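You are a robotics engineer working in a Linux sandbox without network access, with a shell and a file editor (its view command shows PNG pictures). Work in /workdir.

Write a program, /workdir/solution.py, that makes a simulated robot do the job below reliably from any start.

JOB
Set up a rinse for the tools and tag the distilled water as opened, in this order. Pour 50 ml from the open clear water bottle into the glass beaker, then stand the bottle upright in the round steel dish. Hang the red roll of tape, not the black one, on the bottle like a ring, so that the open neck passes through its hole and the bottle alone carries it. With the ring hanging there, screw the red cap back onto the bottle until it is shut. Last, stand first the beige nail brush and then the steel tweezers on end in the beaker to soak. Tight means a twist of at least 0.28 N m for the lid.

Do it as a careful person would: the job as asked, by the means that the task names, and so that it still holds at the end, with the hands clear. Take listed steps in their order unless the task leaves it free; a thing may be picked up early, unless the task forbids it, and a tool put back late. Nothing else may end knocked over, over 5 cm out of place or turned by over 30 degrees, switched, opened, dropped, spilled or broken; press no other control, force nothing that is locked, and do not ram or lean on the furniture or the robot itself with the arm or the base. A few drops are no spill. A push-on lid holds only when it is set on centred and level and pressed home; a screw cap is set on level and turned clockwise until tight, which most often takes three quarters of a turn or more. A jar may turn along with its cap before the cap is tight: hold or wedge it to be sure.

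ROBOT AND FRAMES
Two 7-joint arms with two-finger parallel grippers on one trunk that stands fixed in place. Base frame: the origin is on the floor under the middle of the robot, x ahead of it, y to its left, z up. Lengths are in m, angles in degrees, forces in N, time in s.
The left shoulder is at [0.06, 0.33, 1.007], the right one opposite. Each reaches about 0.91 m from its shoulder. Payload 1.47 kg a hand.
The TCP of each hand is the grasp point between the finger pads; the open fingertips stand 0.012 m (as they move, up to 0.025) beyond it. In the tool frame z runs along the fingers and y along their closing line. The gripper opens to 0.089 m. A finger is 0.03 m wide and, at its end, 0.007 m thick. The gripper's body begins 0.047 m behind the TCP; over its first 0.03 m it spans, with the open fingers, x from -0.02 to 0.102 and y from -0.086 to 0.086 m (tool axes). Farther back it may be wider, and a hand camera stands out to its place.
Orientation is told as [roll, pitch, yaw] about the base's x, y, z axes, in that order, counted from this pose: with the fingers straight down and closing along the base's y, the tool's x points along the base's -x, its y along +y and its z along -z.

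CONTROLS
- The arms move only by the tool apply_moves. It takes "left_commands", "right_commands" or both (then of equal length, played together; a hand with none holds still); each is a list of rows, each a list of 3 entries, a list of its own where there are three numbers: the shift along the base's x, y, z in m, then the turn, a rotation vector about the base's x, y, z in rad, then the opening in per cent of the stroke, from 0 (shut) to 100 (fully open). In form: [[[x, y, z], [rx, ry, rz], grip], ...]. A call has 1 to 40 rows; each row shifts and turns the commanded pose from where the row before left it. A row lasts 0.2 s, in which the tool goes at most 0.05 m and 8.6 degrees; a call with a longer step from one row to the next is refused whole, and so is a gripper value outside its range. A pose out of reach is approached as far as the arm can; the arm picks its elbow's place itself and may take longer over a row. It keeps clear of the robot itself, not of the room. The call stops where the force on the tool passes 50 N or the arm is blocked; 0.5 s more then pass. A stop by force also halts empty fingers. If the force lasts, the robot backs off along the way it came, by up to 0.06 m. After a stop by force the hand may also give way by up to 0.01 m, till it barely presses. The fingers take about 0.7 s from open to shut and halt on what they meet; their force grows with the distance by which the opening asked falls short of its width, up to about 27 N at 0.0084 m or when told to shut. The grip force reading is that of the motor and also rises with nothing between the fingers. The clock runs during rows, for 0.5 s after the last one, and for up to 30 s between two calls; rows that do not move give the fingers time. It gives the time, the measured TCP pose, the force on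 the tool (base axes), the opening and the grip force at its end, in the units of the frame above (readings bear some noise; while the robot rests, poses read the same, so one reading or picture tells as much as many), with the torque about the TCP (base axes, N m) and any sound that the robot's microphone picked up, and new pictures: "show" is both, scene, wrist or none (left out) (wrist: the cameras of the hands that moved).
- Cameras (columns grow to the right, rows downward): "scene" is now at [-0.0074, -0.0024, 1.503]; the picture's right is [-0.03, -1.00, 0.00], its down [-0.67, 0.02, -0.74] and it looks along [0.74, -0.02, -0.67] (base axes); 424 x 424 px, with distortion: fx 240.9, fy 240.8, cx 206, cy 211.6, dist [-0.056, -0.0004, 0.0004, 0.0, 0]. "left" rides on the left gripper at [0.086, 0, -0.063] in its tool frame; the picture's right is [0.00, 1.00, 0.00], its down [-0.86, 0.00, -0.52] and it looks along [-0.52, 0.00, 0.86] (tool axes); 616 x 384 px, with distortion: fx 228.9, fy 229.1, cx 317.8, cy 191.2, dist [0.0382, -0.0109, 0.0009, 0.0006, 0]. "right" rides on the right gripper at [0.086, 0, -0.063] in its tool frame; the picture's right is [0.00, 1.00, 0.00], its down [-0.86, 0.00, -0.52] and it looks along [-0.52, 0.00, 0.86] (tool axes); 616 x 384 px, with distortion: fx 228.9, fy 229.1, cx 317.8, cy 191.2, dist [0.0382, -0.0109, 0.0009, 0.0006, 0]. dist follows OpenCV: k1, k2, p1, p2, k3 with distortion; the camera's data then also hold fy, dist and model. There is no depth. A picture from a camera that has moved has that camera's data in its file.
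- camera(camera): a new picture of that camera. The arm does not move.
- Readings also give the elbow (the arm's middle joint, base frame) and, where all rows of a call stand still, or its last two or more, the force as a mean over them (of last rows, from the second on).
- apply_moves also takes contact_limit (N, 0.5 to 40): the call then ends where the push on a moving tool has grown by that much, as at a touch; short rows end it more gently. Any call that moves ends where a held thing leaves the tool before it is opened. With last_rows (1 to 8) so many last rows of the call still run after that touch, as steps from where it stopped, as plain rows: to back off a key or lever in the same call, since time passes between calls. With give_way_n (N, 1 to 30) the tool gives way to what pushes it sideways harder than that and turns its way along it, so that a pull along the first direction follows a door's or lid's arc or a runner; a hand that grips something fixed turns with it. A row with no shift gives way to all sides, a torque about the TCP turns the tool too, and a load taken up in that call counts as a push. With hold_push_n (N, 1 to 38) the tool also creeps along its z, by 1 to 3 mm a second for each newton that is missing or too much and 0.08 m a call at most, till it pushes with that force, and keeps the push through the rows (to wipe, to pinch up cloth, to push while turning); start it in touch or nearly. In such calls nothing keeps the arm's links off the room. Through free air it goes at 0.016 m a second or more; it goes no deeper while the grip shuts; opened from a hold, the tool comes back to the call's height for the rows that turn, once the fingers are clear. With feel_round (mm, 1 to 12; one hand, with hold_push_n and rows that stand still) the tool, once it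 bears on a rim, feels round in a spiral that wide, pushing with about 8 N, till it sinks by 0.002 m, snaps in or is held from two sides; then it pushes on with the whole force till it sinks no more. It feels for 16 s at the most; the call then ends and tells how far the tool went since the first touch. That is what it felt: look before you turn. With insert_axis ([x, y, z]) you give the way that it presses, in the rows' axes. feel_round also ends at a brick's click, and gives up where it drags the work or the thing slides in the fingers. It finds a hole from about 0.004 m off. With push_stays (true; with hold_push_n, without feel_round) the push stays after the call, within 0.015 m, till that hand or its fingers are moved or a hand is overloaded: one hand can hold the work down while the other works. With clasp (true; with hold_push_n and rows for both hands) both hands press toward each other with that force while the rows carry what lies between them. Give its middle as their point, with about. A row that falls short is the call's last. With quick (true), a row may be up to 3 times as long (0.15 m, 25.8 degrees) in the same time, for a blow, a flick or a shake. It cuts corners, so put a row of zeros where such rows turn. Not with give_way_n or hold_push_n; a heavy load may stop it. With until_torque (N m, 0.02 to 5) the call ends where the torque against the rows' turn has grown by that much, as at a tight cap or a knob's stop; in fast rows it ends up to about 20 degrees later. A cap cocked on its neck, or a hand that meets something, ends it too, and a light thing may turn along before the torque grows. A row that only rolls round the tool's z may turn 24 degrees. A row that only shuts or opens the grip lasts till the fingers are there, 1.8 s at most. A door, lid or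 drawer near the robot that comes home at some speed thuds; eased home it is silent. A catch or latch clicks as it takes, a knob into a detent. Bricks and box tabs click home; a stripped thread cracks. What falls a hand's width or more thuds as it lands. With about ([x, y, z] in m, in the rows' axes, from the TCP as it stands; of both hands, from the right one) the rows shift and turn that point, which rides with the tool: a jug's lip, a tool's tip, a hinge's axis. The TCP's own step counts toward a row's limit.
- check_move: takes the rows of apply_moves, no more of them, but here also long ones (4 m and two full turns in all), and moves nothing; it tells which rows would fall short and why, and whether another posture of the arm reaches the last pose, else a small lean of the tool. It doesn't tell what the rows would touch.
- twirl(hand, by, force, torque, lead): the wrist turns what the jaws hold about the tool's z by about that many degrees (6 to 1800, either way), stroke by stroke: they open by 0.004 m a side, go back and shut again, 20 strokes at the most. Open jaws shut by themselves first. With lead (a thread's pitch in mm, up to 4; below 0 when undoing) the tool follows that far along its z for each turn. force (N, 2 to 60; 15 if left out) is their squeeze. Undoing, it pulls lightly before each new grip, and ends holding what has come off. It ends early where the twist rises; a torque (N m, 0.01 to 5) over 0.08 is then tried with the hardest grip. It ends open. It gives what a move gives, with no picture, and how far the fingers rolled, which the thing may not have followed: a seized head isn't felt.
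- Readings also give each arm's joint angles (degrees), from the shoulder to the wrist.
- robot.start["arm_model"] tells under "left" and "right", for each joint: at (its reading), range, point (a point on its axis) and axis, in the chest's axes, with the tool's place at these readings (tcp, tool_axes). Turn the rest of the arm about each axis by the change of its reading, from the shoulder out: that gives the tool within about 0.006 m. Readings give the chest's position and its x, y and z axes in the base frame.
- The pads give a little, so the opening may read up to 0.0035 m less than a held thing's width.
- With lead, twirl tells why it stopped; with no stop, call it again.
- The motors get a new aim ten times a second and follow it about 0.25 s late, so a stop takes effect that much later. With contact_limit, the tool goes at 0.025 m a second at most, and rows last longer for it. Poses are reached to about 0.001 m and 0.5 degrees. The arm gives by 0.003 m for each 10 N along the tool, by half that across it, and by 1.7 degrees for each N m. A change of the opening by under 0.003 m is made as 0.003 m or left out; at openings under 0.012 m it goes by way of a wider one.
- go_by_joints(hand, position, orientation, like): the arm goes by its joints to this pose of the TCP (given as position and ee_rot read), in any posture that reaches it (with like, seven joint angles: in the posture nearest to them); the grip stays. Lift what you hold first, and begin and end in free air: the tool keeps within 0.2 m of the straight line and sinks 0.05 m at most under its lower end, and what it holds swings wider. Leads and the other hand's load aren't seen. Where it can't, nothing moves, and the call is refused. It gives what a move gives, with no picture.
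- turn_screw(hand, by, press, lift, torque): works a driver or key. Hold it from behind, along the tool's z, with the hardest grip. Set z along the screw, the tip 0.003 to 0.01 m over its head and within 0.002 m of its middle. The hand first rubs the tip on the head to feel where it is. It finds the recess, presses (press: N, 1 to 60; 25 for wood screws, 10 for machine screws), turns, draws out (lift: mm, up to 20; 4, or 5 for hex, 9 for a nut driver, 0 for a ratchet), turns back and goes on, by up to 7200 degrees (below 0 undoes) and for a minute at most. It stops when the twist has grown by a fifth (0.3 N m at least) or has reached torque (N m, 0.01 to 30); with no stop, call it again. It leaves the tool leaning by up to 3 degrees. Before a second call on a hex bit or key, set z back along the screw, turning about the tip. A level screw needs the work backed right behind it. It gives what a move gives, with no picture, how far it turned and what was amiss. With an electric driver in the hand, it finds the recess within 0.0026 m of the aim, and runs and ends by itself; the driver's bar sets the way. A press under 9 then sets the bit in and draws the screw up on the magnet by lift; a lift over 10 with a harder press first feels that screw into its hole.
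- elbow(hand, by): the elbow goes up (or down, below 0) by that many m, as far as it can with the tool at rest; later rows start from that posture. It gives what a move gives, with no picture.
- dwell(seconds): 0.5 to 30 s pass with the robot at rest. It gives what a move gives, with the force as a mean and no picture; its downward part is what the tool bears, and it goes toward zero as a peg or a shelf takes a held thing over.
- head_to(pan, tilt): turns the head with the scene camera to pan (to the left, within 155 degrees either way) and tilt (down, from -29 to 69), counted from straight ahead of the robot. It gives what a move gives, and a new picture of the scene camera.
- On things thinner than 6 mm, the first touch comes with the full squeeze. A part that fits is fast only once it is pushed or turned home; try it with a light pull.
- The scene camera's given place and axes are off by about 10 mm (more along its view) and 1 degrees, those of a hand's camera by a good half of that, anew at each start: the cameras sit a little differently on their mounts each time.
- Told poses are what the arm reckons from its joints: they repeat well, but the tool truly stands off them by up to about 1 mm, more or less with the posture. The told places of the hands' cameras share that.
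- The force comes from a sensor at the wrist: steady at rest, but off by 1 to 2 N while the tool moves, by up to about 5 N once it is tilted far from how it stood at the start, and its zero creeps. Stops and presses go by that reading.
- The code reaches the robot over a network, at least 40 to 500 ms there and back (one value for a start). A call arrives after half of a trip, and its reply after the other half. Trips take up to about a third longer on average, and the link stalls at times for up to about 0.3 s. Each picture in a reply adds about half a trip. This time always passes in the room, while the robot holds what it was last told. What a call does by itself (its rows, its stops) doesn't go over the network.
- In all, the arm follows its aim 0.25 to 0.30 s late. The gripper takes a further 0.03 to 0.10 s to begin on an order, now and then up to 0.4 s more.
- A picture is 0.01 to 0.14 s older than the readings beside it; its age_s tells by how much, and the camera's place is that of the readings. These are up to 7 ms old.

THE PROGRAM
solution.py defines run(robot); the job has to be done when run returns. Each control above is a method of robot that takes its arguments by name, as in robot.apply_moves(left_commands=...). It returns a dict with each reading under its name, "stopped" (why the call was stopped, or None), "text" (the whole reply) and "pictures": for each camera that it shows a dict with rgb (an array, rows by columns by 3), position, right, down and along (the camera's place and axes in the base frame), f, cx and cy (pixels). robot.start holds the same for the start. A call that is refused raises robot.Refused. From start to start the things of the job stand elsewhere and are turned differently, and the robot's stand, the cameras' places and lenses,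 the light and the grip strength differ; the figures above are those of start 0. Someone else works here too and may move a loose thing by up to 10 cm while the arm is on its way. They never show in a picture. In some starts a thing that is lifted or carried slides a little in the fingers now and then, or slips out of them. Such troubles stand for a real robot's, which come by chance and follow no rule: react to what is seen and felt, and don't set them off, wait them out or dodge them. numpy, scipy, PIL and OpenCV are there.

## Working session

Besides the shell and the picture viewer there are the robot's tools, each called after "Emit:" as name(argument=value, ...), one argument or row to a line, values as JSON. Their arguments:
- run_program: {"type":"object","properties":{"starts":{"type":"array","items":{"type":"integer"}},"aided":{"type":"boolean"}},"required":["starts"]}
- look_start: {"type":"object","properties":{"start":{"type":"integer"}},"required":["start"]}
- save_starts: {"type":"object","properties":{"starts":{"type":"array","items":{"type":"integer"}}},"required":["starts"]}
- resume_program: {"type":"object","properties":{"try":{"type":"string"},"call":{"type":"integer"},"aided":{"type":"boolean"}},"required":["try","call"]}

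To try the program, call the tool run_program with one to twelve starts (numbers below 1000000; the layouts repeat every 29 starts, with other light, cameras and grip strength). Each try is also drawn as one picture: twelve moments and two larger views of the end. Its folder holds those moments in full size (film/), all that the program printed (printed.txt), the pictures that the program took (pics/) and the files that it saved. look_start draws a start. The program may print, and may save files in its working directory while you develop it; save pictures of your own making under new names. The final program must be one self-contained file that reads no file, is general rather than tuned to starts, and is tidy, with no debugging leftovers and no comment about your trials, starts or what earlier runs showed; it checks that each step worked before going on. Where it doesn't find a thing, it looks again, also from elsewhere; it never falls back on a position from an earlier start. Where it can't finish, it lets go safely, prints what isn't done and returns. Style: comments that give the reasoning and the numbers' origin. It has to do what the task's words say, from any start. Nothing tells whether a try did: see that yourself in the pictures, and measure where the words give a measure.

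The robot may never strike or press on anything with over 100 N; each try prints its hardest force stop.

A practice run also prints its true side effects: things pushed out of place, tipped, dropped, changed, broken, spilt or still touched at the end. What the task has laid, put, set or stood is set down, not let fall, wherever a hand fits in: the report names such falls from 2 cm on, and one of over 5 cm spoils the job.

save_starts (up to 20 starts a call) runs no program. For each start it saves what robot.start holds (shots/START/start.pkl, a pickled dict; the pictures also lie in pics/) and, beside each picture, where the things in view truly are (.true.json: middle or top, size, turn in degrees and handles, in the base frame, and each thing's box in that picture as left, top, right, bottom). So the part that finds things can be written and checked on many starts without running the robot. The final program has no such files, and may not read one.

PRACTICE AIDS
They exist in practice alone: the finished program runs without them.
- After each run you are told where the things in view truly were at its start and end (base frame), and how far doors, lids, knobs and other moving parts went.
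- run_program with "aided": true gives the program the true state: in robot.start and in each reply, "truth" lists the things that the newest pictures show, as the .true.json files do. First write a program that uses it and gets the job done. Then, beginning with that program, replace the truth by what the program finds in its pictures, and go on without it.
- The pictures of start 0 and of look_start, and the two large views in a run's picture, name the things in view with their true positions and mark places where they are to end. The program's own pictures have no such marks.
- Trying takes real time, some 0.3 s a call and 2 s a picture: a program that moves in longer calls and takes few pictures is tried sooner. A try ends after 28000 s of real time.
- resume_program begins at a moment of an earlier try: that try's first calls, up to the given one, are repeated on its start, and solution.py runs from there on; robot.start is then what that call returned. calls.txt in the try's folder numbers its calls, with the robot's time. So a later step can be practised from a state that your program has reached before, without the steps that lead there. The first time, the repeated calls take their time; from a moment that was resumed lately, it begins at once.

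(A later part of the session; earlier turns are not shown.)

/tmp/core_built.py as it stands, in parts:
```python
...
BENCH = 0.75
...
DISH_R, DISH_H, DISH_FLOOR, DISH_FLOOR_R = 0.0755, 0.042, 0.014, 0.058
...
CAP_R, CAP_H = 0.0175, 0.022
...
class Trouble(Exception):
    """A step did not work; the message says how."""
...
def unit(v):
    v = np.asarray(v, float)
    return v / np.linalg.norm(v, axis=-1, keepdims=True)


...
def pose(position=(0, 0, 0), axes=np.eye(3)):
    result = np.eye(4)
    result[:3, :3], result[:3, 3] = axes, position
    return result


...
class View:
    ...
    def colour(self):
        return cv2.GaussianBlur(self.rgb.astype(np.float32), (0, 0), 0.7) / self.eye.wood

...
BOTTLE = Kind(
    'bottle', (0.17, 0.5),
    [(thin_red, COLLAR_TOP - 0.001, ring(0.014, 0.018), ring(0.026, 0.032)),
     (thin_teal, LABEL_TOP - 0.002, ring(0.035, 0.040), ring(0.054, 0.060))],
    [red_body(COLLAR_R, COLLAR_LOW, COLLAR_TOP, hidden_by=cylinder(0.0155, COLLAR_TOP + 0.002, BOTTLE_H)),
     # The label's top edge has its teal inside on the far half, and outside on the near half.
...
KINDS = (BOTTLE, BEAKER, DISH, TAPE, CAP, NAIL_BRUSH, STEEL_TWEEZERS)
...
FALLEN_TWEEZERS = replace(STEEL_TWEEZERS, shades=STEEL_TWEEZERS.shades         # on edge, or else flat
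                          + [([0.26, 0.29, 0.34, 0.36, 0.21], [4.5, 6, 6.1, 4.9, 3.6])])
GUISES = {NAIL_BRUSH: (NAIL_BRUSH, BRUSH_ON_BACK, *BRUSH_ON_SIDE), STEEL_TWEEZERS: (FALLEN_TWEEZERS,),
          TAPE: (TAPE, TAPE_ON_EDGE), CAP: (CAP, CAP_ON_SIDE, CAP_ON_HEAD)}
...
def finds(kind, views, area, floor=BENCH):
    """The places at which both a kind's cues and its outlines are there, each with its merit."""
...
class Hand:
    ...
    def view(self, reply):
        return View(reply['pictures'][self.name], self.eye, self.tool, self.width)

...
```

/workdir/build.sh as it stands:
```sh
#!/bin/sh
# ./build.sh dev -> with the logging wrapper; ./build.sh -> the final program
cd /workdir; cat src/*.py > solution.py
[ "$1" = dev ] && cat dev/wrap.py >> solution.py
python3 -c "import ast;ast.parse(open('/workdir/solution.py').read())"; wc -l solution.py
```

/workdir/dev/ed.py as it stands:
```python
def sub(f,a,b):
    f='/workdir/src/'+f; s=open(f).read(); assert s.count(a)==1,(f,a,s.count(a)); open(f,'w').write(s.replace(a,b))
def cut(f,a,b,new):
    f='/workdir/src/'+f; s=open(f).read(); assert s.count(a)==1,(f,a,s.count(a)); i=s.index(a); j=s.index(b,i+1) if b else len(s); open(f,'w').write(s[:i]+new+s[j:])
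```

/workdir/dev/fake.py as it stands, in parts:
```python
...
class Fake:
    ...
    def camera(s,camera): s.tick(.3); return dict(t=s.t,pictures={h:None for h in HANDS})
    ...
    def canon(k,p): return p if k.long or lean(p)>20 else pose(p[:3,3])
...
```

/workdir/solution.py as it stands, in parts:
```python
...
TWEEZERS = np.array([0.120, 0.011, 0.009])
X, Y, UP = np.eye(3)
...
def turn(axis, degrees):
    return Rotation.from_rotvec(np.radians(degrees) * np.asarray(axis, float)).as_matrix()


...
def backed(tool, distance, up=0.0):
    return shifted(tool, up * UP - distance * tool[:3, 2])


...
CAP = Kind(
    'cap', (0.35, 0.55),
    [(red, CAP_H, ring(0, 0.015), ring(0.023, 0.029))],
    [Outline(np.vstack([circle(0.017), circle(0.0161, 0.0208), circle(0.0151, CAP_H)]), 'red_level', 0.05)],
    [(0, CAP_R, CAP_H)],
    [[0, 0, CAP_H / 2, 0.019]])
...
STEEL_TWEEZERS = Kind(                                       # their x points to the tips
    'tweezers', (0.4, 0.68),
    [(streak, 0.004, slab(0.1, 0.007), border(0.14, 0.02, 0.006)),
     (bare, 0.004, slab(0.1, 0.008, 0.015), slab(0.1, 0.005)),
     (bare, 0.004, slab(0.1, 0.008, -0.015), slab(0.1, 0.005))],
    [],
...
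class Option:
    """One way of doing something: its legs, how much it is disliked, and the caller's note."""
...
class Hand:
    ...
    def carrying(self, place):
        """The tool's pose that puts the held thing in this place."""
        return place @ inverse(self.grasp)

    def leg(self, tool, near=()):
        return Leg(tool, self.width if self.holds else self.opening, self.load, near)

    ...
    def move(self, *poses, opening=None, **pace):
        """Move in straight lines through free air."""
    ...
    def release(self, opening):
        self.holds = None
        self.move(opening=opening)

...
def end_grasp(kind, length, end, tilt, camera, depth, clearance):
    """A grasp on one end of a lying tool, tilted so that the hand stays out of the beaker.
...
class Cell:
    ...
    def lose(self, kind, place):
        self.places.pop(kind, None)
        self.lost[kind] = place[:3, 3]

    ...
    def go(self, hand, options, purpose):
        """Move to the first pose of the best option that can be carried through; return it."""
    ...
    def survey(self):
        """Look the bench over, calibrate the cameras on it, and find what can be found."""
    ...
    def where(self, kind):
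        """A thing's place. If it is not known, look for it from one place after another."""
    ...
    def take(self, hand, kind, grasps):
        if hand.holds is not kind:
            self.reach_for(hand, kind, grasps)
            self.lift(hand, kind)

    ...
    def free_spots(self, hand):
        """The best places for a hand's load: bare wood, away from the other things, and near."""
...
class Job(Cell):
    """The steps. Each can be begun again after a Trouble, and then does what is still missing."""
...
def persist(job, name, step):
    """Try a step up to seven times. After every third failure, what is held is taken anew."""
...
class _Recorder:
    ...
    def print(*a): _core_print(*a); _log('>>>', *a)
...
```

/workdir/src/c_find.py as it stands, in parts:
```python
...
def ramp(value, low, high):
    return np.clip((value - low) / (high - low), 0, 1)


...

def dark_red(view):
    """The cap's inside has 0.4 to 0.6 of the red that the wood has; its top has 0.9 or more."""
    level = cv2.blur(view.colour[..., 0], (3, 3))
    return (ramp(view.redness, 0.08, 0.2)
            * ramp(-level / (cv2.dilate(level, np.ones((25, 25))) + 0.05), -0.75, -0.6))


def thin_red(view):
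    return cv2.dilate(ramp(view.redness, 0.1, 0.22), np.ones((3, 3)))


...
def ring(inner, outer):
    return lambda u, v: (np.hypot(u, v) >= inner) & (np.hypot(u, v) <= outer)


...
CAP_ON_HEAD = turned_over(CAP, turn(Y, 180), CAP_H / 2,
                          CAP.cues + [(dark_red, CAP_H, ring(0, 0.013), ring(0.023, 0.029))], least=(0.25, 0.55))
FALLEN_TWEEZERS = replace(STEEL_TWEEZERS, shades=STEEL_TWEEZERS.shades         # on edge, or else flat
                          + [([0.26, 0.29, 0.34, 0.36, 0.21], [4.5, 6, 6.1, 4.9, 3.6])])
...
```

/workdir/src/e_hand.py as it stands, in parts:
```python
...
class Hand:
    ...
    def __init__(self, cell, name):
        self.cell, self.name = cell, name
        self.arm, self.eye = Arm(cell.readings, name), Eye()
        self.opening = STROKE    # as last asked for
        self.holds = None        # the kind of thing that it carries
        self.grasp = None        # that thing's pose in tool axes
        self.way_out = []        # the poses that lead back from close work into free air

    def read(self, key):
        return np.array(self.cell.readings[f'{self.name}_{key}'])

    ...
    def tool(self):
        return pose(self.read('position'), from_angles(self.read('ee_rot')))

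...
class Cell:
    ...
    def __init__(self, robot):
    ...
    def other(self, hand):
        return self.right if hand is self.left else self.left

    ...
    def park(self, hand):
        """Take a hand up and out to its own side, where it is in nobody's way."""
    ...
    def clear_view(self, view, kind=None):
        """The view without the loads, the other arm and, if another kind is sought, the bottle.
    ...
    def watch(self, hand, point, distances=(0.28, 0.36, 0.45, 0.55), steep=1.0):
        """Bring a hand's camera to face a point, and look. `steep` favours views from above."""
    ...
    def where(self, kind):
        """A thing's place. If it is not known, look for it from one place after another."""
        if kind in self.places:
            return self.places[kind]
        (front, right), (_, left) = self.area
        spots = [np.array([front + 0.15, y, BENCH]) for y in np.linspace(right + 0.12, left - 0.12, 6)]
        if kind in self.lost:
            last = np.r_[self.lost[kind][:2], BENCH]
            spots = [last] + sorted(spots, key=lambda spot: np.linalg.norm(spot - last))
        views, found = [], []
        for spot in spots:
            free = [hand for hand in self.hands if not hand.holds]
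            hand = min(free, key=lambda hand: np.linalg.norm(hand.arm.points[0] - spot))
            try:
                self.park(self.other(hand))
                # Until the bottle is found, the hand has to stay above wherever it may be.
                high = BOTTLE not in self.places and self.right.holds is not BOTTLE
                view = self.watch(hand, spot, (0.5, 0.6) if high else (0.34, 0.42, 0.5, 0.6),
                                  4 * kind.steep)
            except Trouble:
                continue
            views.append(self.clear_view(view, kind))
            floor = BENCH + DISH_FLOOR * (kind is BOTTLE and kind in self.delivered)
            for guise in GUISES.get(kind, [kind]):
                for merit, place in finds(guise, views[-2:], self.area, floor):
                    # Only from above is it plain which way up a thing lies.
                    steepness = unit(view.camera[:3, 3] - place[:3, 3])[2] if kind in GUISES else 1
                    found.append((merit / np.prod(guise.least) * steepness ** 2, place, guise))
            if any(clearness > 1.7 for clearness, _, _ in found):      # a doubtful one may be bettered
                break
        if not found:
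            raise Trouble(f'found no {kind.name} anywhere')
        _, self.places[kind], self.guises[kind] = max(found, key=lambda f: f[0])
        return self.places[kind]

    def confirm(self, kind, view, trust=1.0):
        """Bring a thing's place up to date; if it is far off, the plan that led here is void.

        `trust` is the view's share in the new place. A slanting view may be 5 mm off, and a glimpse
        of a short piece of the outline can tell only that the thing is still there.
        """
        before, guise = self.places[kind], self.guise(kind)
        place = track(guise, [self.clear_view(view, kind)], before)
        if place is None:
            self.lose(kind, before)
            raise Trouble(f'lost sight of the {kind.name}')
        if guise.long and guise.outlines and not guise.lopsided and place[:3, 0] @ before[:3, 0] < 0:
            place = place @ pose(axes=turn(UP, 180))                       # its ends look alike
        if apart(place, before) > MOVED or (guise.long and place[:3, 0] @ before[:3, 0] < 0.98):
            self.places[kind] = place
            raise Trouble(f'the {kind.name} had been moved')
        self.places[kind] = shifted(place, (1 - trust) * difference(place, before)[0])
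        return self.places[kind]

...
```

View /workdir/v/a.png

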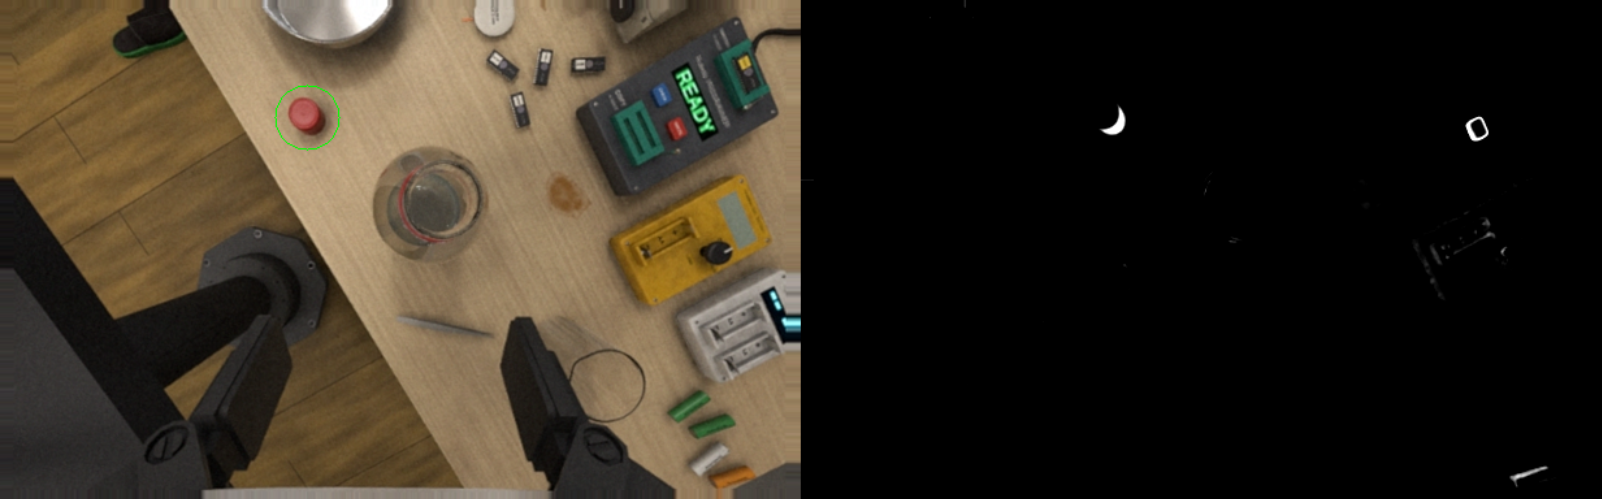

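```bash
cd /workdir/dev; export OMP_NUM_THREADS=1 OPENBLAS_NUM_THREADS=1; cat > /tmp/e1.py <<'EOF'
from ed import *
cut('c_find.py','def dark_red(view):','def thin_red', '''def dark_red(view):
    """The cap's inside has 0.4 to 0.6 of the red that the wood has; its top has 0.9 or more."""
    level = cv2.blur(view.colour[..., 0], (3, 3))
    dark = ramp(-level / (cv2.dilate(level, np.ones((25, 25))) + 0.05), -0.75, -0.6)
    return cv2.erode(dark * ramp(view.redness, 0.08, 0.2), np.ones((4, 4)))      # less its shaded side


''')
sub('c_find.py','least=(0.25, 0.55))\nFALLEN','least=(0.27, 0.55))\nFALLEN')
EOF
PYTHONPATH=. python3 /tmp/e1.py; (time python3 t116.py 026_start304 026_start305 026_start306 026_start307 2>&1 | grep cap | tr '|' '\n' | grep -E 't180|WRONG| 22:' | awk '{printf "%s |", $0} END {print ""}') 2>&1 | fold -w 200; cat fake.py | head -150
```

```text
 74:t90 el41 2.7/0.0/0.0 e11 WRONG  | 89:t180 el76 4.2/2.6/6.0 e3  | 92:t180 el83 2.8/2.2/5.3 e3  | 95:t180 el44 4.9/3.3/5.8 e4  | 98:t180 el81 2.4/1.5/3.6 e3  | 101:t180 el28 2.6/0.0/3.3 e2  | 116:t1
80 el80 0.0/1.6/0.0 e95 h114 WRONG  | 119:t180 el56 4.9/2.9/6.4 e3  | 122:t180 el31 3.1/0.0/4.1 e3  | 125:t180 el64 4.2/2.5/5.9 e3  | 128:t180 el67 3.5/2.5/5.1 e3  | 143:t180 el63 3.4/3.0/5.3 e3 | 69:
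t90 el41 2.9/2.4/0.0 e9 WRONG  | 84:t180 el80 5.1/2.8/6.6 e1  | 87:t180 el83 3.9/0.0/6.3 e1  | 90:t180 el44 4.8/3.7/5.6 e2  | 93:t180 el82 3.4/2.3/5.3 e1  | 135:t180 el41 4.4/0.0/5.6 e1 |306 cap 22:t0
 el66 1.9/1.5/0.0 e2  | 141:t90 el25 2.5/0.0/1.6 e18 WRONG  | 69:t90 el42 3.0/0.0/0.0 e7 WRONG  | 84:t180 el75 4.1/2.4/5.9 e1  | 87:t180 el84 1.6/0.0/4.0 e0  | 90:t180 el45 5.0/2.9/5.7 e2  | 93:t180 e
l81 5.0/2.9/6.5 e1  | 96:t180 el24 4.3/3.2/5.6 e4  | 98:t180 el13 4.7/0.0/6.3 e10  | 102:t180 el18 4.0/0.0/5.6 e6  | 111:t180 el76 0.0/1.6/2.3 e1  | 114:t180 el51 4.8/0.0/6.2 e1  | 117:t180 el29 4.2/2
.6/5.6 e3  | 120:t180 el60 4.8/0.0/6.4 e1  | 138:t180 el54 5.0/0.0/6.3 e1 |

real	0m19.535s
user	0m20.246s
sys	0m0.496s
# kinematic stand-in for the robot: tests planning and flow without rendering
from core import *
import traceback
def layout(i):
    T={}
    for c in ['scene','left','right']:
        for t in json.load(open(f'/workdir/shots/{i}/pics/000_{c}.true.json'))['things']: T[t['name']]=t
    P={}
    for k,n in NAMES.items():
        t=T.get(n,T.get('lab '+n))
        if t: P[k]=pose([*t.get('centre',t.get('top'))[:2],BENCH],turn(UP,t['yaw']*k.long))
    low=min(p[0,3] for k,p in P.items()); edge=0.45 if low<0.525 else 0.5 if low<0.575 else 0.55
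    if CAP not in P:
        d=P[DISH][:3,3]; x=edge+0.08; P[CAP]=pose([x,d[1]-np.sqrt(max(0.14**2-(d[0]-x)**2,0)),BENCH])
    return P,edge
class FakeView:
    def __init__(s,picture,eye,tool,width): s.eye=eye; s.tool=tool
    def without(s,b): return s
class Fake:
    class Refused(Exception): pass
    def __init__(s,i,moves=0,seed=0):
        s.start=st=pickle.load(open(f'/workdir/shots/{i}/start.pkl','rb')); s.P,s.edge=layout(i); s.rng=np.random.default_rng(seed*100+i)
        s.arm={h:Arm(st,h) for h in HANDS}; s.q={h:np.radians(st[h+'_joint angles']) for h in HANDS}; s.w={h:0.089 for h in HANDS}; s.held={h:None for h in HANDS}
        s.t=0; s.poured=0; pre=s.rng.choice(7,int(os.environ.get('R',0)),replace=False) if 'R' in os.environ else []
        for j in pre: s.shove(KINDS[j])
        s.notes=[]; s.movable=set(s.rng.choice(7,moves,replace=False)); s.ncalls=0; s.swings=0; s.fixed=set(); s.carry={}
    def tool(s,h): return s.arm[h].forward(s.q[h][None])[0][0]
    def reply(s,**kw):
        r=dict(t=s.t,stopped=None,text='',pictures={h:None for h in HANDS}); s.ncalls+=1
        for h in HANDS:
            T=s.tool(h); W=(2.25-s.poured*ML)*(s.held[h] is not None and s.held[h][0] is BOTTLE)
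            r.update({h+'_position':T[:3,3],h+'_ee_rot':to_angles(T[:3,:3]),h+'_gripper_width':s.w[h],h+'_joint angles':np.degrees(s.q[h]),h+'_ft_force':np.array([0,0,-W+s.rng.normal()*.04]),h+'_torque':np.zeros(3),h+'_mean force':np.array([0,0,-W+s.rng.normal()*.012])})
        r.update(kw); return r
    def shove(s,k,far=(.05,.1),spin=0,gap=.015,start=None):
        cols=lambda k,p:np.array([[*apply(p,x*X)[:2],r] for x,r,h in k.columns])
        for _ in range(300):
            p=shifted(s.P[k] if start is None else start,heading(s.rng.uniform(0,360))*s.rng.uniform(*far))@pose(axes=turn(UP,spin*s.rng.uniform(-180,180))); a=cols(k,p)
            if s.edge+k.radius*.6<p[0,3]<min(0.78,s.edge+0.3) and -0.52<p[1,3]<0.63 and all((np.linalg.norm(a[:,None,:2]-b[:,:2],axis=2)-a[:,2:]-b[:,2]).min()>gap for o,q in s.P.items() if o is not k for b in [cols(o,q)]): s.P[k]=p; break
    def tick(s,dt):
        s.t+=dt
        for h in HANDS:
            if s.held[h]:
                k=s.held[h][0]; s.P[k]=s.tool(h)@s.held[h][1]; b=placed(s.P[k],np.array(k.spheres))
                if k.long and apart(pose(b[:,:3].mean(0)),s.P[BEAKER])>.025: s.carry.setdefault(k.name[:2],[]).append((dt,(b[:,2]+b[:,3]).max()-BENCH,b[:,0].mean()-s.edge))
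            for j in list(s.movable):
                k=KINDS[j]
                if k not in s.fixed and np.linalg.norm(s.tool(h)[:3,3]-s.P[k][:3,3])<0.27 and s.t>15:
                    s.movable.discard(j)
                    s.shove(k); s.notes.append('moved '+k.name)
        s.poured+=max((lean(s.P[BOTTLE])-91.9)*30-s.poured,0)*(1-np.exp(-dt/5.6))
    def track(s,h,q,cmd,row):
        n=max(1,int(np.ceil(max(np.linalg.norm(row[0])/.03,np.linalg.norm(row[1])/.15)))); ok=True
        for _ in range(n):
            cmd=pose(cmd[:3,3]+np.array(row[0])/n,Rotation.from_rotvec(np.array(row[1])/n).as_matrix()@cmd[:3,:3]); qq,o=s.arm[h].solve(cmd[None],q[None],8); q=qq[0]; ok&=o[0]
        return q,cmd,ok
    def check_move(s,**kw):
        (key,rows),=kw.items(); h=key[:-9]; q=s.q[h]; cmd=s.tool(h); assert len(rows)<=40
        for row in rows:
            q,cmd,ok=s.track(h,q,cmd,row)
            if not ok: return {h+' hand would fall short':'x'}
        return {}
    def apply_moves(s,left_commands=None,right_commands=None,show=None,contact_limit=None,**kw):
        R={h:r for h,r in zip(HANDS,(left_commands,right_commands)) if r}; cmd={h:s.tool(h) for h in R}; n=len(list(R.values())[0]); assert n<=40
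        for i in range(n):
            for h,rows in R.items():
                row=rows[i]; assert np.linalg.norm(row[0])<=.05 and np.linalg.norm(row[1])<=np.radians(8.6) and 0<=row[2]<=100,row
                s.q[h],cmd[h],ok=s.track(h,s.q[h],cmd[h],row); w=row[2]*STROKE/100
                if w<s.w[h]-1e-6 and not s.held[h] and w<1e-6:
                    tip=backed(s.tool(h),-0.01)[:3,3]
                    for k,p in s.P.items():
                        if k in GRIPS and k not in s.fixed and sphere_gap(np.r_[tip,0][None],placed(p,np.array(k.spheres)))<0.015:
                            w=GRIPS[k].width
                            if not(k is BOTTLE and TAPE in s.fixed): s.held[h]=(k,inverse(s.tool(h))@p)
                            break
                    s.w[h]=w
                elif w>1e-6:
                    if s.held[h]: 
                        if s.P[s.held[h][0]][2,3]<.755 and lean(s.P[s.held[h][0]])<5: s.notes.append('laid '+s.held[h][0].name); s.P[s.held[h][0]][2,3]=BENCH
                        elif s.held[h][0] is not BOTTLE: s.fixed.add(s.held[h][0])
                        else: s.fixed|={DISH}; s.movable.discard(0)
                    s.held[h]=None; s.w[h]=w
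                if s.held[h]: s.movable.discard(KINDS.index(s.held[h][0]))
            s.tick(0.2); d=(backed(s.tool('left'),-.025)[:3,3]-s.P[DISH][:3,3])
            if s.w['left']==0 and d[2]<.04 and .052<np.hypot(*d[:2])<.07: s.P[DISH]=shifted(s.P[DISH],unit(d*[1,1,0])*(np.hypot(*d[:2])-.052)); s.notes+=['laid dish']*('laid dish' not in s.notes)
            if contact_limit and s.held[h]:
                k=s.held[h][0]; z=s.P[k][2,3]
                if z<({BOTTLE:.764,TAPE:.966,CAP:.991,NAIL_BRUSH:.81,STEEL_TWEEZERS:.814}[k] if apart(s.P[k],s.P[BEAKER if k.long else DISH])<.05 else BENCH)+.001: s.tick(.7); return s.reply(stopped='touch')
        s.tick(.7); return s.reply()
    def go_by_joints(s,hand,position,orientation,like): s.q[hand]=np.radians(like); s.tick(3); s.swings+=1; return s.reply()
    def camera(s,camera): s.tick(.3); return dict(t=s.t,pictures={h:None for h in HANDS})
    def dwell(s,seconds): s.tick(seconds+.3); return s.reply()
    def twirl(s,hand,**kw): s.tick(30); s.w[hand]=.0515; s.held[hand]=None; s.fixed.add(CAP); return s.reply(stopped='torque',**{'fingers rolled':300})
def simulate(i,moves=0,seed=0,verbose=False):
    F=Fake(i,moves,seed)
    def canon(k,p): return p if k.long or lean(p)>20 else pose(p[:3,3])
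    def fit(kind,views,guess,spread,about=None,slack=0):
        p=F.P[kind]
        if np.linalg.norm(p[:3,3]-guess[:3,3])>0.014: return guess,0.
        return pose(p[:3,3],guess[:3,:3]),1.
    C.View=FakeView; C.calibrate=lambda v:1000; C.learn_wood=lambda v:None; C.bench_area=lambda v:np.array([[F.edge,-.55],[F.edge+.36,.7]])
    C.fit=fit; C.refine=lambda k,v,g:fit(k,v,g,0); C.finds=lambda k,v,a,floor=BENCH:[(1,canon(k,F.P[k]))] if k in F.P and abs(F.P[k][2,3]-floor)<.02 else []; C.bench_map=lambda v,f,h,a:(np.ones(np.ceil((a[1]-a[0])/CELL).astype(int)[::-1],np.float32),None)
    C.gauge=lambda view,beaker: None if F.poured<3 else F.poured+F.rng.normal()*.7
    out=[]; C.print=lambda *a:out.append(' '.join(map(str,a)))
    go=C.Cell.go
    def go2(self,hand,options,purpose):
        t0=time.time(); n=F.swings; t=F.t
        try: r=go(self,hand,options,purpose)
        finally:
            if verbose: print(f'  {hand.name} {purpose} cpu {time.time()-t0:.1f} t {F.t-t:.1f} swings {F.swings-n}',np.degrees(hand.posture).round(),hand.tool[:3,3])
        return r
    lift=C.Cell.lift; once=set()
    def lift2(self,hand,kind):
        lift(self,hand,kind)
        if kind not in once and kind.name[:3] in os.environ.get('P',''): once.add(kind); self.put_down(hand); raise Trouble('x')
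    def lift3(self,hand,kind):
        lift2(self,hand,kind)
        if kind not in once and kind.name[:3] in os.environ.get('D',''):
            once.add(kind); F.held[hand.name]=None; F.w[hand.name]=0; F.shove(kind,(0,.16),1,0.0,at_height(pose(F.P[BEAKER if kind.long else DISH][:3,3]),BENCH)); F.P[kind]=at_height(F.P[kind],BENCH); hand.move(shifted(hand.tool,.03*UP))
    C.Cell.lift=lift3
    C.Cell.go=go2; t0=time.time()
    try: C.run(F)
    except Exception: out.append(traceback.format_exc())
    C.Cell.go=go; C.Cell.lift=lift
    print(i,f'cpu {time.time()-t0:.0f} t {F.t:.0f} calls {F.ncalls} swings {F.swings} ml {F.poured:.0f}',*[] if os.environ.get('P') or os.environ.get('D') or os.environ.get('R') else [f'{k}: t{c[:,0].sum():.0f} risk {(c[:,0]*ramp(1.5*c[:,1]-.05-c[:,2],0,.2)).sum():.1f}' for k,c in F.carry.items() for c in [np.array(c)]],F.notes,[o for o in out if not o.startswith('poured') and not o.endswith(': x')],flush=True)
if __name__=='__main__':
    a=sys.argv[1:]; moves=int(os.environ.get('M',0))
    for i in (map(int,a) if a else range(29)): simulate(i,moves,int(os.environ.get('S',0)),len(a)==1)
```

```bash
cd /workdir/dev; export OMP_NUM_THREADS=1 OPENBLAS_NUM_THREADS=1; cat > /tmp/e1.py <<'EOF'
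from ed import *
sub('c_find.py','''CAP.cues + [(dark_red, CAP_H, ring(0, 0.013), ring(0.023, 0.029))], least=(0.27, 0.55))''','''[(dark_red, CAP_H, ring(0, 0.013), ring(0.023, 0.029))], least=(0.22, 0.55))''')
EOF
PYTHONPATH=. python3 /tmp/e1.py; (time python3 t116.py 026_start304 026_start305 026_start306 026_start307 2>&1 | grep cap | tr '|' '\n' | awk '{printf "%s |", $0} END {print ""}') 2>&1 | fold -w 200; cat all.sh sm.sh
```

```text
304 cap 9:t0 el48 0.0/0.0/0.0  | 11:t0 el34 0.0/0.0/0.0  | 15:t0 el38 0.0/0.0/0.0  | 25:t0 el60 3.3/2.2/0.0 e4  | 47:t0 el41 4.5/3.3/0.0 e2  | 62:t90 el76 0.0/4.7/0.0 e3 h90  | 65:t90 el82 0.0/4.7/0.0
 e3 h91  | 68:t90 el44 2.9/3.0/5.1 e9 WRONG  | 71:t90 el82 3.0/4.3/0.0 e3 h90  | 74:t90 el41 2.7/0.0/0.0 e11 WRONG  | 89:t180 el76 4.2/2.6/8.0 e3  | 92:t180 el83 2.8/2.2/6.9 e3  | 95:t180 el44 4.9/3.3
/6.6 e4  | 98:t180 el81 2.4/1.5/5.2 e3  | 101:t180 el28 2.6/0.0/3.5 e2  | 116:t180 el80 0.0/1.6/1.8 e3  | 119:t180 el56 4.9/2.9/7.8 e3  | 122:t180 el31 3.1/0.0/5.5 e3  | 125:t180 el64 4.2/2.5/7.9 e3  
| 128:t180 el67 3.5/2.5/6.7 e3  | 143:t180 el63 3.4/3.0/7.9 e3 |305 cap 42:t0 el41 4.6/3.5/0.0 e2  | 57:t90 el80 2.5/5.0/0.0 e0 h92  | 60:t90 el82 0.0/4.7/0.0 e1 h90  | 63:t90 el44 0.0/4.9/0.0 e2 h88 
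 | 66:t90 el82 2.2/4.6/0.0 e1 h92  | 69:t90 el41 2.9/2.4/0.0 e9 WRONG  | 84:t180 el80 5.1/2.8/8.0 e1  | 87:t180 el83 3.9/0.0/7.6 e1  | 90:t180 el44 4.8/3.7/6.7 e2  | 93:t180 el82 3.4/2.3/8.0 e1  | 135
:t180 el41 4.4/0.0/7.2 e1 |306 cap 22:t0 el66 1.9/1.5/0.0 e2  | 42:t0 el42 4.6/0.0/0.0 e1  | 57:t90 el77 2.1/4.2/0.0 e1 h93  | 60:t90 el84 0.0/4.1/0.0 e1 h91  | 63:t90 el45 3.7/4.2/4.7 e6 WRONG  | 66:
t90 el82 2.2/4.0/0.0 e2 h93  | 69:t90 el68 0.0/3.8/0.0 e1 h97  | 84:t90 el68 0.0/3.4/0.0 e1 h98  | 99:t90 el67 0.0/3.3/0.0 e2 h97  | 129:t90 el46 0.0/5.1/0.0 e1 h98  | 138:t90 el55 2.7/5.1/0.0 e1 h95 
 | 141:t90 el25 2.5/0.0/0.0 e18 WRONG  | 143:t90 el15 0.0/3.3/0.0 e8 h88  | 147:t90 el19 0.0/3.3/0.0 e7 h87  | 156:t90 el49 0.0/3.4/0.0 e3 h28 |307 cap 42:t0 el43 4.6/0.0/0.0 e2  | 57:t90 el76 0.0/4.6
/0.0 e1 h90  | 60:t90 el84 0.0/4.8/0.0 e0 h91  | 63:t90 el45 3.3/3.4/0.0 e0 h8  | 66:t90 el82 3.0/5.0/0.0 e1 h92  | 69:t90 el42 3.0/0.0/0.0 e7 WRONG  | 84:t180 el75 4.1/2.4/8.0 e1  | 87:t180 el84 1.6/
0.0/5.8 e0  | 90:t180 el45 5.0/2.9/6.6 e2  | 93:t180 el81 5.0/2.9/7.9 e1  | 96:t180 el24 4.3/3.2/6.9 e4  | 98:t180 el13 4.7/0.0/8.1 e10  | 102:t180 el18 4.0/0.0/7.2 e6  | 111:t180 el76 0.0/1.6/3.0 e1 
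 | 114:t180 el51 4.8/0.0/7.5 e1  | 117:t180 el29 4.2/2.6/7.0 e2  | 120:t180 el60 4.8/0.0/8.1 e1  | 138:t180 el54 5.0/0.0/7.8 e1 |

real	0m22.612s
user	0m23.655s
sys	0m0.327s
export OMP_NUM_THREADS=1 OPENBLAS_NUM_THREADS=1; cd /workdir/dev
(python3 fake.py $(seq 0 14) > /tmp/f1.txt & sleep 1; python3 fake.py $(seq 15 28) > /tmp/f2.txt; wait); cat /tmp/f1.txt /tmp/f2.txt | cut -c1-${W:-200}
# compact summary of a fake batch: counts of notes, and the first trouble of each failure
W=3000 sh all.sh > /tmp/all.txt; echo "laid: $(grep -o "'laid [a-z ]*'" /tmp/all.txt | sort | uniq -c | tr -s ' \n' ' ')  noway-but-done: $(grep "'done'\]" /tmp/all.txt | grep -c 'no free')"; grep -v "'done'\]" /tmp/all.txt | sed -E "s/ cpu.*\] \[/ /" | python3 -c "
import sys,re
for l in sys.stdin: print('   FAIL',l.split()[0],list(dict.fromkeys(re.findall(r': ([^\x27]*)',l)))[:4])"
```

```bash
cd /workdir/dev; export OMP_NUM_THREADS=1 OPENBLAS_NUM_THREADS=1; cat > /tmp/e1.py <<'EOF'
from ed import *
cut('e_hand.py','        views, found = [], []\n','    def confirm(','''        views, found = [], []
        floor = BENCH + DISH_FLOOR * (kind is BOTTLE and kind in self.delivered)
        while spots and not any(clearness > 1.7 for clearness, _, _ in found):
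            spot, free = spots.pop(0), [hand for hand in self.hands if not hand.holds]
            hand = min(free, key=lambda hand: np.linalg.norm(hand.arm.points[0] - spot))
            try:
                self.park(self.other(hand))
                # Until the bottle is found, the hand has to stay above wherever it may be.
                high = BOTTLE not in self.places and self.right.holds is not BOTTLE
                view = self.watch(hand, spot, (0.5, 0.6) if high else (0.34, 0.42, 0.5, 0.6),
                                  4 * kind.steep)
            except Trouble:
                continue
            views.append(self.clear_view(view, kind))
            # Only from above is it plain which way up a thing lies.
            new = [(merit / np.prod(guise.least) * (steepness ** 4 if kind in GUISES else 1), place, guise)
                   for guise in GUISES.get(kind, [kind])
                   for merit, place in finds(guise, views[-2:], self.area, floor)
                   for steepness in [unit(view.camera[:3, 3] - place[:3, 3])[2]]]
            if new and not found:                 # if that was doubtful, the next look goes straight at it
                spots.insert(0, max(new, key=lambda f: f[0])[1][:3, 3])
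            found += new
        if not found:
            raise Trouble(f'found no {kind.name} anywhere')
        _, self.places[kind], self.guises[kind] = max(found, key=lambda f: f[0])
        return self.places[kind]

''')
EOF
PYTHONPATH=. python3 /tmp/e1.py
python3 - <<'EOF'
s=open('fake.py').read()
s=s.replace("def __init__(s,picture,eye,tool,width): s.eye=eye; s.tool=tool","def __init__(s,picture,eye,tool,width): s.eye=eye; s.tool=tool; s.camera=tool@pose([.086,0,-.063])")
s=s.replace("        p=F.P[kind]\n        if np.linalg","        kind=base(kind); p=F.P[kind]\n        if np.linalg")
s=s.replace("    def canon(k,p)","    def base(g): return [k for k in KINDS if k.name==g.name][0]\n    def canon(k,p)")
s=s.replace("C.finds=lambda k,v,a,floor=BENCH:[(1,canon(k,F.P[k]))] if k in F.P and abs(F.P[k][2,3]-floor)<.02 else []","C.finds=lambda g,v,a,floor=BENCH:[(1,canon(k,F.P[k])) for k in [base(g)] if (g is k or g is FALLEN_TWEEZERS) and abs(F.P[k][2,3]-floor)<.02]")
open('fake.py','w').write(s)
EOF
time sh sm.sh; time D="red,cap,nai,twe" sh sm.sh
```

```text
laid:  1 'laid bottle' 1 'laid tweezers'   noway-but-done: 0
laid:  1 'laid bottle' 2 'laid cap' 1 'laid nail brush' 1 'laid red tape' 2 'laid tweezers'   noway-but-done: 1
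   FAIL 1 ['the red tape slipped out of the fingers', 'the cap slipped out of the fingers', 'the left hand has no free way to the cap', 'screw the cap on; stand the nail brush in the beaker; stand the tweezers in the beaker']
   FAIL 2 ['the red tape slipped out of the fingers', 'the left hand has no free way to the red tape', 'hang the red tape on the bottle; screw the cap on; stand the nail brush in the beaker; stand the tweezers in the beaker']
   FAIL 4 ['the red tape slipped out of the fingers', 'the left hand has no free way to the red tape', 'hang the red tape on the bottle; screw the cap on; stand the nail brush in the beaker; stand the tweezers in the beaker']
   FAIL 21 ['the red tape slipped out of the fingers', 'the cap slipped out of the fingers', 'the left hand has no free way to the cap', 'screw the cap on; stand the nail brush in the beaker; stand the tweezers in the beaker']
   FAIL 26 ['the red tape slipped out of the fingers', 'the left hand has no free way to the red tape', 'hang the red tape on the bottle; screw the cap on; stand the nail brush in the beaker; stand the tweezers in the beaker']
real	1m33.308s
user	3m0.675s
sys	0m1.107s

real	2m23.372s
user	4m17.638s
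sys	0m1.043s
```

```bash
cd /workdir; cat > dev/e_tip2.py <<'EOF'

# ---- experiment: lay things the wrong way up, then do the job without the pour
def _experiment(rec):
    job = Job(rec); job.survey(); R, L = job.right, job.left
    def name(kind): return [k for k, v in globals().items() if v is job.guise(kind)][0]
    def tip(kind, onward=[np.zeros(3)]):
        if not L.holds: job.where(kind)
        print('  seen as', name(kind)); onward[0] = job.tip(L, kind, onward[0] * job.guise(kind).long)
    def flat():
        job.take(R, STEEL_TWEEZERS, [(0, end_grasp(STEEL_TWEEZERS, TWEEZERS[0], -1, t, c, 0.021, 0.0005)) for t in (90, 70) for c in (1, -1)])
        spots = job.free_spots(R)[:5]
        job.go(R, [Option([R.leg(R.carrying(pose(s[:3, 3] + 0.045 * UP, turn(UP, yaw) @ turn(X, roll))), (STEEL_TWEEZERS,))], c) for c, s in spots for yaw in range(0, 360, 30) for roll in (-70, 70)], 'to drop')
        p = R.thing; R.release(0.02); R.move(backed(R.tool, 0.06, 0.05)); job.lose(STEEL_TWEEZERS, p)
    persist(job, 'flat', flat)
    persist(job, 'tip', lambda: tip(CAP)); persist(job, 'tip', lambda: tip(CAP))
    _tip = job.tip
    def told(hand, kind, onward): print('  tipping', name(kind), onward.round(2)); return _tip(hand, kind, onward)
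    job.tip = told
    for n, step in (('stand', job.stand_bottle), ('tape', job.hang_tape), ('cap', job.screw_cap), ('brush', job.soak_brush), ('tweezers', job.soak_tweezers), ('clear', job.clear_hands)):
        print(n, persist(job, n, step))
_core_run = _experiment
EOF
./build.sh dev; cat dev/e_tip2.py >> solution.py
```

```text
2397 solution.py
```

Emit:
run_program(
  starts=[308,309,310,311],
)

```text
start 308: the program ran to its end; ended at 416 s after 254 calls; force stops 0; side effects: none; picture: runs/027_start308/film.png
truly, at the start (base frame, m): distilled water bottle middle [0.689, 0.099, 0.871], turned 123.0 degrees; lab beaker middle [0.72, -0.1, 0.797], turned -159.0 degrees; parts dish top [0.573, 0.288, 0.764], turned 90.0 degrees; insulating tape middle [0.545, 0.441, 0.759], turned 92.0 degrees; nail brush middle [0.712, -0.308, 0.767], turned -45.0 degrees; beaker top [0.718, -0.1, 0.754], turned -159.0 degrees; tweezers middle [0.564, -0.361, 0.754], turned -67.0 degrees
truly, at the end (base frame, m): distilled water bottle middle [0.572, 0.287, 0.885], turned 143.0 degrees; lab beaker middle [0.72, -0.1, 0.797], turned -159.0 degrees; parts dish top [0.573, 0.288, 0.764], turned 90.0 degrees; insulating tape middle [0.572, 0.287, 0.975], turned -67.0 degrees; nail brush middle [0.723, -0.092, 0.801], turned -121.0 degrees; beaker top [0.718, -0.1, 0.754], turned -159.0 degrees; tweezers middle [0.703, -0.107, 0.808], turned -50.0 degrees; lid middle [0.572, 0.287, 1.0], turned 62.0 degrees; insulating tape middle [0.628, 0.461, 0.759], turned -90.0 degrees; steel parts dish middle [0.573, 0.288, 0.771], turned 90.0 degrees; soldering iron middle [0.823, 0.422, 0.788], turned -90.0 degrees; rechargeable battery middle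 [0.791, -0.484, 0.757], turned -76.0 degrees; rechargeable battery middle [0.798, -0.406, 0.757], turned -81.0 degrees; rechargeable battery middle [0.812, -0.445, 0.757], turned -98.0 degrees; rechargeable battery middle [0.806, -0.523, 0.757], turned -101.0 degrees; iron stand middle [0.822, 0.417, 0.773], turned -90.0 degrees
truly, parts that move: soldering station switch turns from 0 (shut) to 44 (open) degrees: -0 at the start, -0 to -0 on the way, -0 at the end; copy socket jaw slides from 0 (shut) to 5 (open) mm: 0 at the start, 0 to 0 on the way, 0 at the end; tester dial turns from 0 (shut) to 180 (open) degrees: 0 at the start, 0 to 0 on the way, 0 at the end; tester bay spring slides from 0 (shut) to 4 (open) mm: -0 at the start, -0 to -0 on the way, -0 at the end; second charger bay spring slides from 0 (shut) to 4 (open) mm: -0 at the start, -0 to -0 on the way, -0 at the end; first charger bay spring slides from 0 (shut) to 4 (open) mm: -0 at the start, -0 to -0 on the way, -0 at the end; top desk pedestal drawer slides from 0 (shut) to 455 (open) mm: 0 at the start, 0 to 0 on the way, 0 at the end; eraser timer dial turns from 0 (shut) to 270 (open) degrees: 0 at the start, 0 to 0 on the way, 0 at the end
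flat: the tweezers slipped out of the fingers
  seen as CAP
  seen as CAP_ON_SIDE
stand True
tape: the fingers met something on their way to the red tape
tape: the fingers met something on their way to the red tape
tape True
  tipping CAP_ON_HEAD [0. 0. 0.]
  tipping CAP_ON_SIDE [-0.84 -0.02  0.  ]
cap True
brush True
tweezers True
clear True

start 309: the program ran to its end; ended at 470 s after 298 calls; force stops 0; side effects: none; picture: runs/027_start309/film.png
truly, at the start (base frame, m): distilled water bottle middle [0.596, -0.015, 0.871], turned 170.0 degrees; lab beaker middle [0.63, -0.128, 0.797], turned -119.0 degrees; parts dish top [0.597, 0.279, 0.764], turned -81.0 degrees; insulating tape middle [0.535, 0.482, 0.759], turned 176.0 degrees; nail brush middle [0.728, -0.107, 0.767], turned 116.0 degrees; beaker top [0.629, -0.129, 0.754], turned -119.0 degrees; tweezers middle [0.549, -0.455, 0.754], turned -164.0 degrees
truly, at the end (base frame, m): distilled water bottle middle [0.6, 0.28, 0.885], turned 180.0 degrees; lab beaker middle [0.63, -0.128, 0.797], turned -119.0 degrees; parts dish top [0.597, 0.279, 0.764], turned -81.0 degrees; insulating tape middle [0.6, 0.28, 0.975], turned 116.0 degrees; nail brush middle [0.629, -0.123, 0.801], turned 97.0 degrees; beaker top [0.629, -0.129, 0.754], turned -119.0 degrees; tweezers middle [0.574, -0.346, 0.754], turned 83.0 degrees; lid middle [0.591, 0.409, 0.767], turned 9.0 degrees; insulating tape middle [0.632, 0.459, 0.759], turned -85.0 degrees; steel parts dish middle [0.597, 0.279, 0.771], turned -81.0 degrees; soldering iron middle [0.823, 0.422, 0.788], turned -90.0 degrees; rechargeable battery middle [0.791, -0.484, 0.757], turned -76.0 degrees; rechargeable battery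 middle [0.798, -0.406, 0.757], turned -81.0 degrees; rechargeable battery middle [0.812, -0.445, 0.757], turned -98.0 degrees; rechargeable battery middle [0.806, -0.523, 0.757], turned -101.0 degrees; iron stand middle [0.822, 0.417, 0.773], turned -90.0 degrees
truly, parts that move: soldering station switch turns from 0 (shut) to 44 (open) degrees: -0 at the start, -0 to -0 on the way, -0 at the end; copy socket lever turns from 0 (shut) to 80 (open) degrees: 0 at the start, 0 to 0 on the way, 0 at the end; copy socket jaw slides from 0 (shut) to 5 (open) mm: 0 at the start, 0 to 0 on the way, 0 at the end; tester dial turns from 0 (shut) to 180 (open) degrees: 0 at the start, 0 to 0 on the way, 0 at the end; first charger bay spring slides from 0 (shut) to 4 (open) mm: -0 at the start, -0 to -0 on the way, -0 at the end; second charger bay spring slides from 0 (shut) to 4 (open) mm: -0 at the start, -0 to -0 on the way, -0 at the end; top desk pedestal drawer slides from 0 (shut) to 455 (open) mm: 0 at the start, 0 to 0 on the way, 0 at the end; eraser timer dial turns from 0 (shut) to 270 (open) degrees: 0 at the start, 0 to 0 on the way, 0 at the end
  seen as CAP
  seen as CAP_ON_SIDE
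tip: the left hand has no free way to the cap
  seen as CAP_ON_SIDE
tip: the fingers met something on their way to the cap
  seen as CAP_ON_SIDE
tip: the left hand has no free way to the cap
  seen as CAP_ON_SIDE
tip: the fingers met something on their way to the cap
  seen as CAP_ON_SIDE
tip: the fingers met something on their way to the cap
  seen as CAP_ON_SIDE
tip: the left hand has no free way to the cap
  seen as CAP_ON_SIDE
tip: the left hand has no free way to the cap
stand True
tape True
  tipping CAP_ON_SIDE [0. 0. 0.]
cap: the fingers met something on their way to the cap
  tipping CAP_ON_SIDE [0. 0. 0.]
cap: the fingers met something on their way to the cap
  tipping CAP_ON_SIDE [0. 0. 0.]
cap: the fingers met something on their way to the cap
  tipping CAP_ON_SIDE [0. 0. 0.]
cap: the fingers met something on their way to the cap
  tipping CAP_ON_SIDE [0. 0. 0.]
cap: the fingers met something on their way to the cap
  tipping CAP_ON_SIDE [0. 0. 0.]
cap: the fingers met something on their way to the cap
  tipping CAP_ON_SIDE [0. 0. 0.]
cap: the fingers met something on their way to the cap
cap False
brush True
tweezers: lost sight of the tweezers
tweezers: lost sight of the tweezers
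tweezers: lost sight of the tweezers
tweezers: lost sight of the tweezers
tweezers: lost sight of the tweezers
tweezers: lost sight of the tweezers
tweezers: lost sight of the tweezers
tweezers False
clear True

start 310: the program ran to its end; ended at 477 s after 297 calls; force stops 0; side effects: none; picture: runs/027_start310/film.png
truly, at the start (base frame, m): distilled water bottle middle [0.711, -0.003, 0.871], turned -83.0 degrees; lab beaker middle [0.597, -0.224, 0.797], turned -101.0 degrees; parts dish top [0.598, 0.303, 0.764], turned 163.0 degrees; insulating tape middle [0.531, 0.513, 0.759], turned 106.0 degrees; nail brush middle [0.719, -0.214, 0.767], turned -109.0 degrees; beaker top [0.597, -0.226, 0.754], turned -101.0 degrees; tweezers middle [0.592, -0.047, 0.754], turned 64.0 degrees; lid middle [0.57, 0.12, 0.761], turned -90.0 degrees; steel parts dish middle [0.598, 0.303, 0.771], turned 163.0 degrees
truly, at the end (base frame, m): distilled water bottle middle [0.599, 0.302, 0.885], turned -53.0 degrees; lab beaker middle [0.597, -0.224, 0.797], turned -101.0 degrees; parts dish top [0.598, 0.303, 0.764], turned 163.0 degrees; insulating tape middle [0.599, 0.302, 0.975], turned 37.0 degrees; nail brush middle [0.594, -0.222, 0.801], turned 99.0 degrees; beaker top [0.597, -0.226, 0.754], turned -101.0 degrees; tweezers middle [0.6, -0.244, 0.814], turned -100.0 degrees; lid middle [0.599, 0.302, 1.0], turned 25.0 degrees; insulating tape middle [0.625, 0.46, 0.759], turned -90.0 degrees; steel parts dish middle [0.598, 0.303, 0.771], turned 163.0 degrees; soldering iron middle [0.823, 0.422, 0.788], turned -90.0 degrees; rechargeable battery middle [0.791, -0.484, 0.757], turned -76.0 degrees; rechargeable battery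 middle [0.798, -0.406, 0.757], turned -81.0 degrees; rechargeable battery middle [0.812, -0.445, 0.757], turned -98.0 degrees; rechargeable battery middle [0.806, -0.523, 0.757], turned -101.0 degrees; iron stand middle [0.822, 0.417, 0.773], turned -90.0 degrees
truly, parts that move: soldering station switch turns from 0 (shut) to 44 (open) degrees: -0 at the start, -0 to -0 on the way, -0 at the end; copy socket jaw slides from 0 (shut) to 5 (open) mm: 0 at the start, 0 to 0 on the way, 0 at the end; tester dial turns from 0 (shut) to 180 (open) degrees: 0 at the start, 0 to 0 on the way, 0 at the end; tester bay spring slides from 0 (shut) to 4 (open) mm: -0 at the start, -0 to -0 on the way, -0 at the end; write button slides from 0 (shut) to 3 (open) mm: -0 at the start, -0 to -0 on the way, -0 at the end; copy socket lever turns from 0 (shut) to 80 (open) degrees: 0 at the start, 0 to 0 on the way, 0 at the end; check button slides from 0 (shut) to 3 (open) mm: -0 at the start, -0 to -0 on the way, -0 at the end; eraser timer dial turns from 0 (shut) to 270 (open) degrees: 0 at the start, 0 to 0 on the way, 0 at the end
flat: the tweezers slipped out of the fingers
  seen as CAP
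  seen as CAP_ON_SIDE
stand True
tape True
  tipping CAP_ON_HEAD [0. 0. 0.]
  tipping CAP_ON_SIDE [-0.44  0.72  0.  ]
cap: the left hand has no free way to the cap
  tipping CAP_ON_SIDE [0. 0. 0.]
  tipping CAP_ON_HEAD [-0. -0.  0.]
  tipping CAP_ON_SIDE [0.23 0.41 0.  ]
cap True
brush True
tweezers True
clear True

start 311: the program ran to its end; ended at 434 s after 264 calls; force stops 0; side effects: none; picture: runs/027_start311/film.png
truly, at the start (base frame, m): distilled water bottle middle [0.667, -0.096, 0.871], turned 62.0 degrees; lab beaker middle [0.624, -0.205, 0.797], turned 74.0 degrees; parts dish top [0.585, 0.286, 0.764], turned 174.0 degrees; insulating tape middle [0.595, 0.568, 0.759], turned 111.0 degrees; nail brush middle [0.486, -0.149, 0.767], turned 147.0 degrees; beaker top [0.624, -0.203, 0.754], turned 74.0 degrees; tweezers middle [0.489, -0.309, 0.754], turned 85.0 degrees
truly, at the end (base frame, m): distilled water bottle middle [0.586, 0.286, 0.885], turned 100.0 degrees; lab beaker middle [0.624, -0.205, 0.797], turned 74.0 degrees; parts dish top [0.585, 0.286, 0.764], turned 174.0 degrees; insulating tape middle [0.585, 0.286, 0.975], turned -20.0 degrees; nail brush middle [0.628, -0.196, 0.801], turned 60.0 degrees; beaker top [0.624, -0.203, 0.754], turned 74.0 degrees; tweezers middle [0.61, -0.225, 0.814], turned 60.0 degrees; lid middle [0.586, 0.286, 1.0], turned 163.0 degrees; insulating tape middle [0.575, 0.46, 0.759], turned -90.0 degrees; steel parts dish middle [0.585, 0.286, 0.771], turned 174.0 degrees; soldering iron middle [0.772, 0.422, 0.788], turned -90.0 degrees; rechargeable battery middle [0.741, -0.484, 0.757], turned -76.0 degrees; rechargeable battery middle [0.748, -0.406, 0.757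], turned -81.0 degrees; rechargeable battery middle [0.762, -0.445, 0.757], turned -98.0 degrees; iron stand middle [0.772, 0.418, 0.773], turned -90.0 degrees; second charger bay spring middle [0.796, -0.356, 0.784], slid to -0.0 (shut 0.0, open 0.004)
truly, parts that move: soldering station switch turns from 0 (shut) to 44 (open) degrees: -0 at the start, -0 to -0 on the way, -0 at the end; copy socket jaw slides from 0 (shut) to 5 (open) mm: 0 at the start, 0 to 0 on the way, 0 at the end; tester dial turns from 0 (shut) to 180 (open) degrees: 0 at the start, 0 to 0 on the way, 0 at the end; tester bay spring slides from 0 (shut) to 4 (open) mm: -0 at the start, -0 to -0 on the way, -0 at the end; top desk pedestal drawer slides from 0 (shut) to 455 (open) mm: 0 at the start, 0 to 0 on the way, 0 at the end; copy socket lever turns from 0 (shut) to 80 (open) degrees: 0 at the start, 0 to 0 on the way, 0 at the end; eraser timer dial turns from 0 (shut) to 270 (open) degrees: 0 at the start, 0 to 0 on the way, 0 at the end; first charger bay spring slides from 0 (shut) to 4 (open) mm: -0 at the start, -0 to -0 on the way, -0 at the end
  seen as CAP
  seen as CAP_ON_SIDE
stand True
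tape True
  tipping CAP_ON_HEAD [0. 0. 0.]
  tipping CAP_ON_SIDE [0.23 0.4  0.  ]
cap: the cap slipped out of the fingers
  tipping CAP_ON_HEAD [0. 0. 0.]
cap: the cap slipped out of the fingers
  tipping CAP_ON_HEAD [0. 0. 0.]
cap: the cap slipped out of the fingers
cap True
brush True
tweezers True
clear True
```

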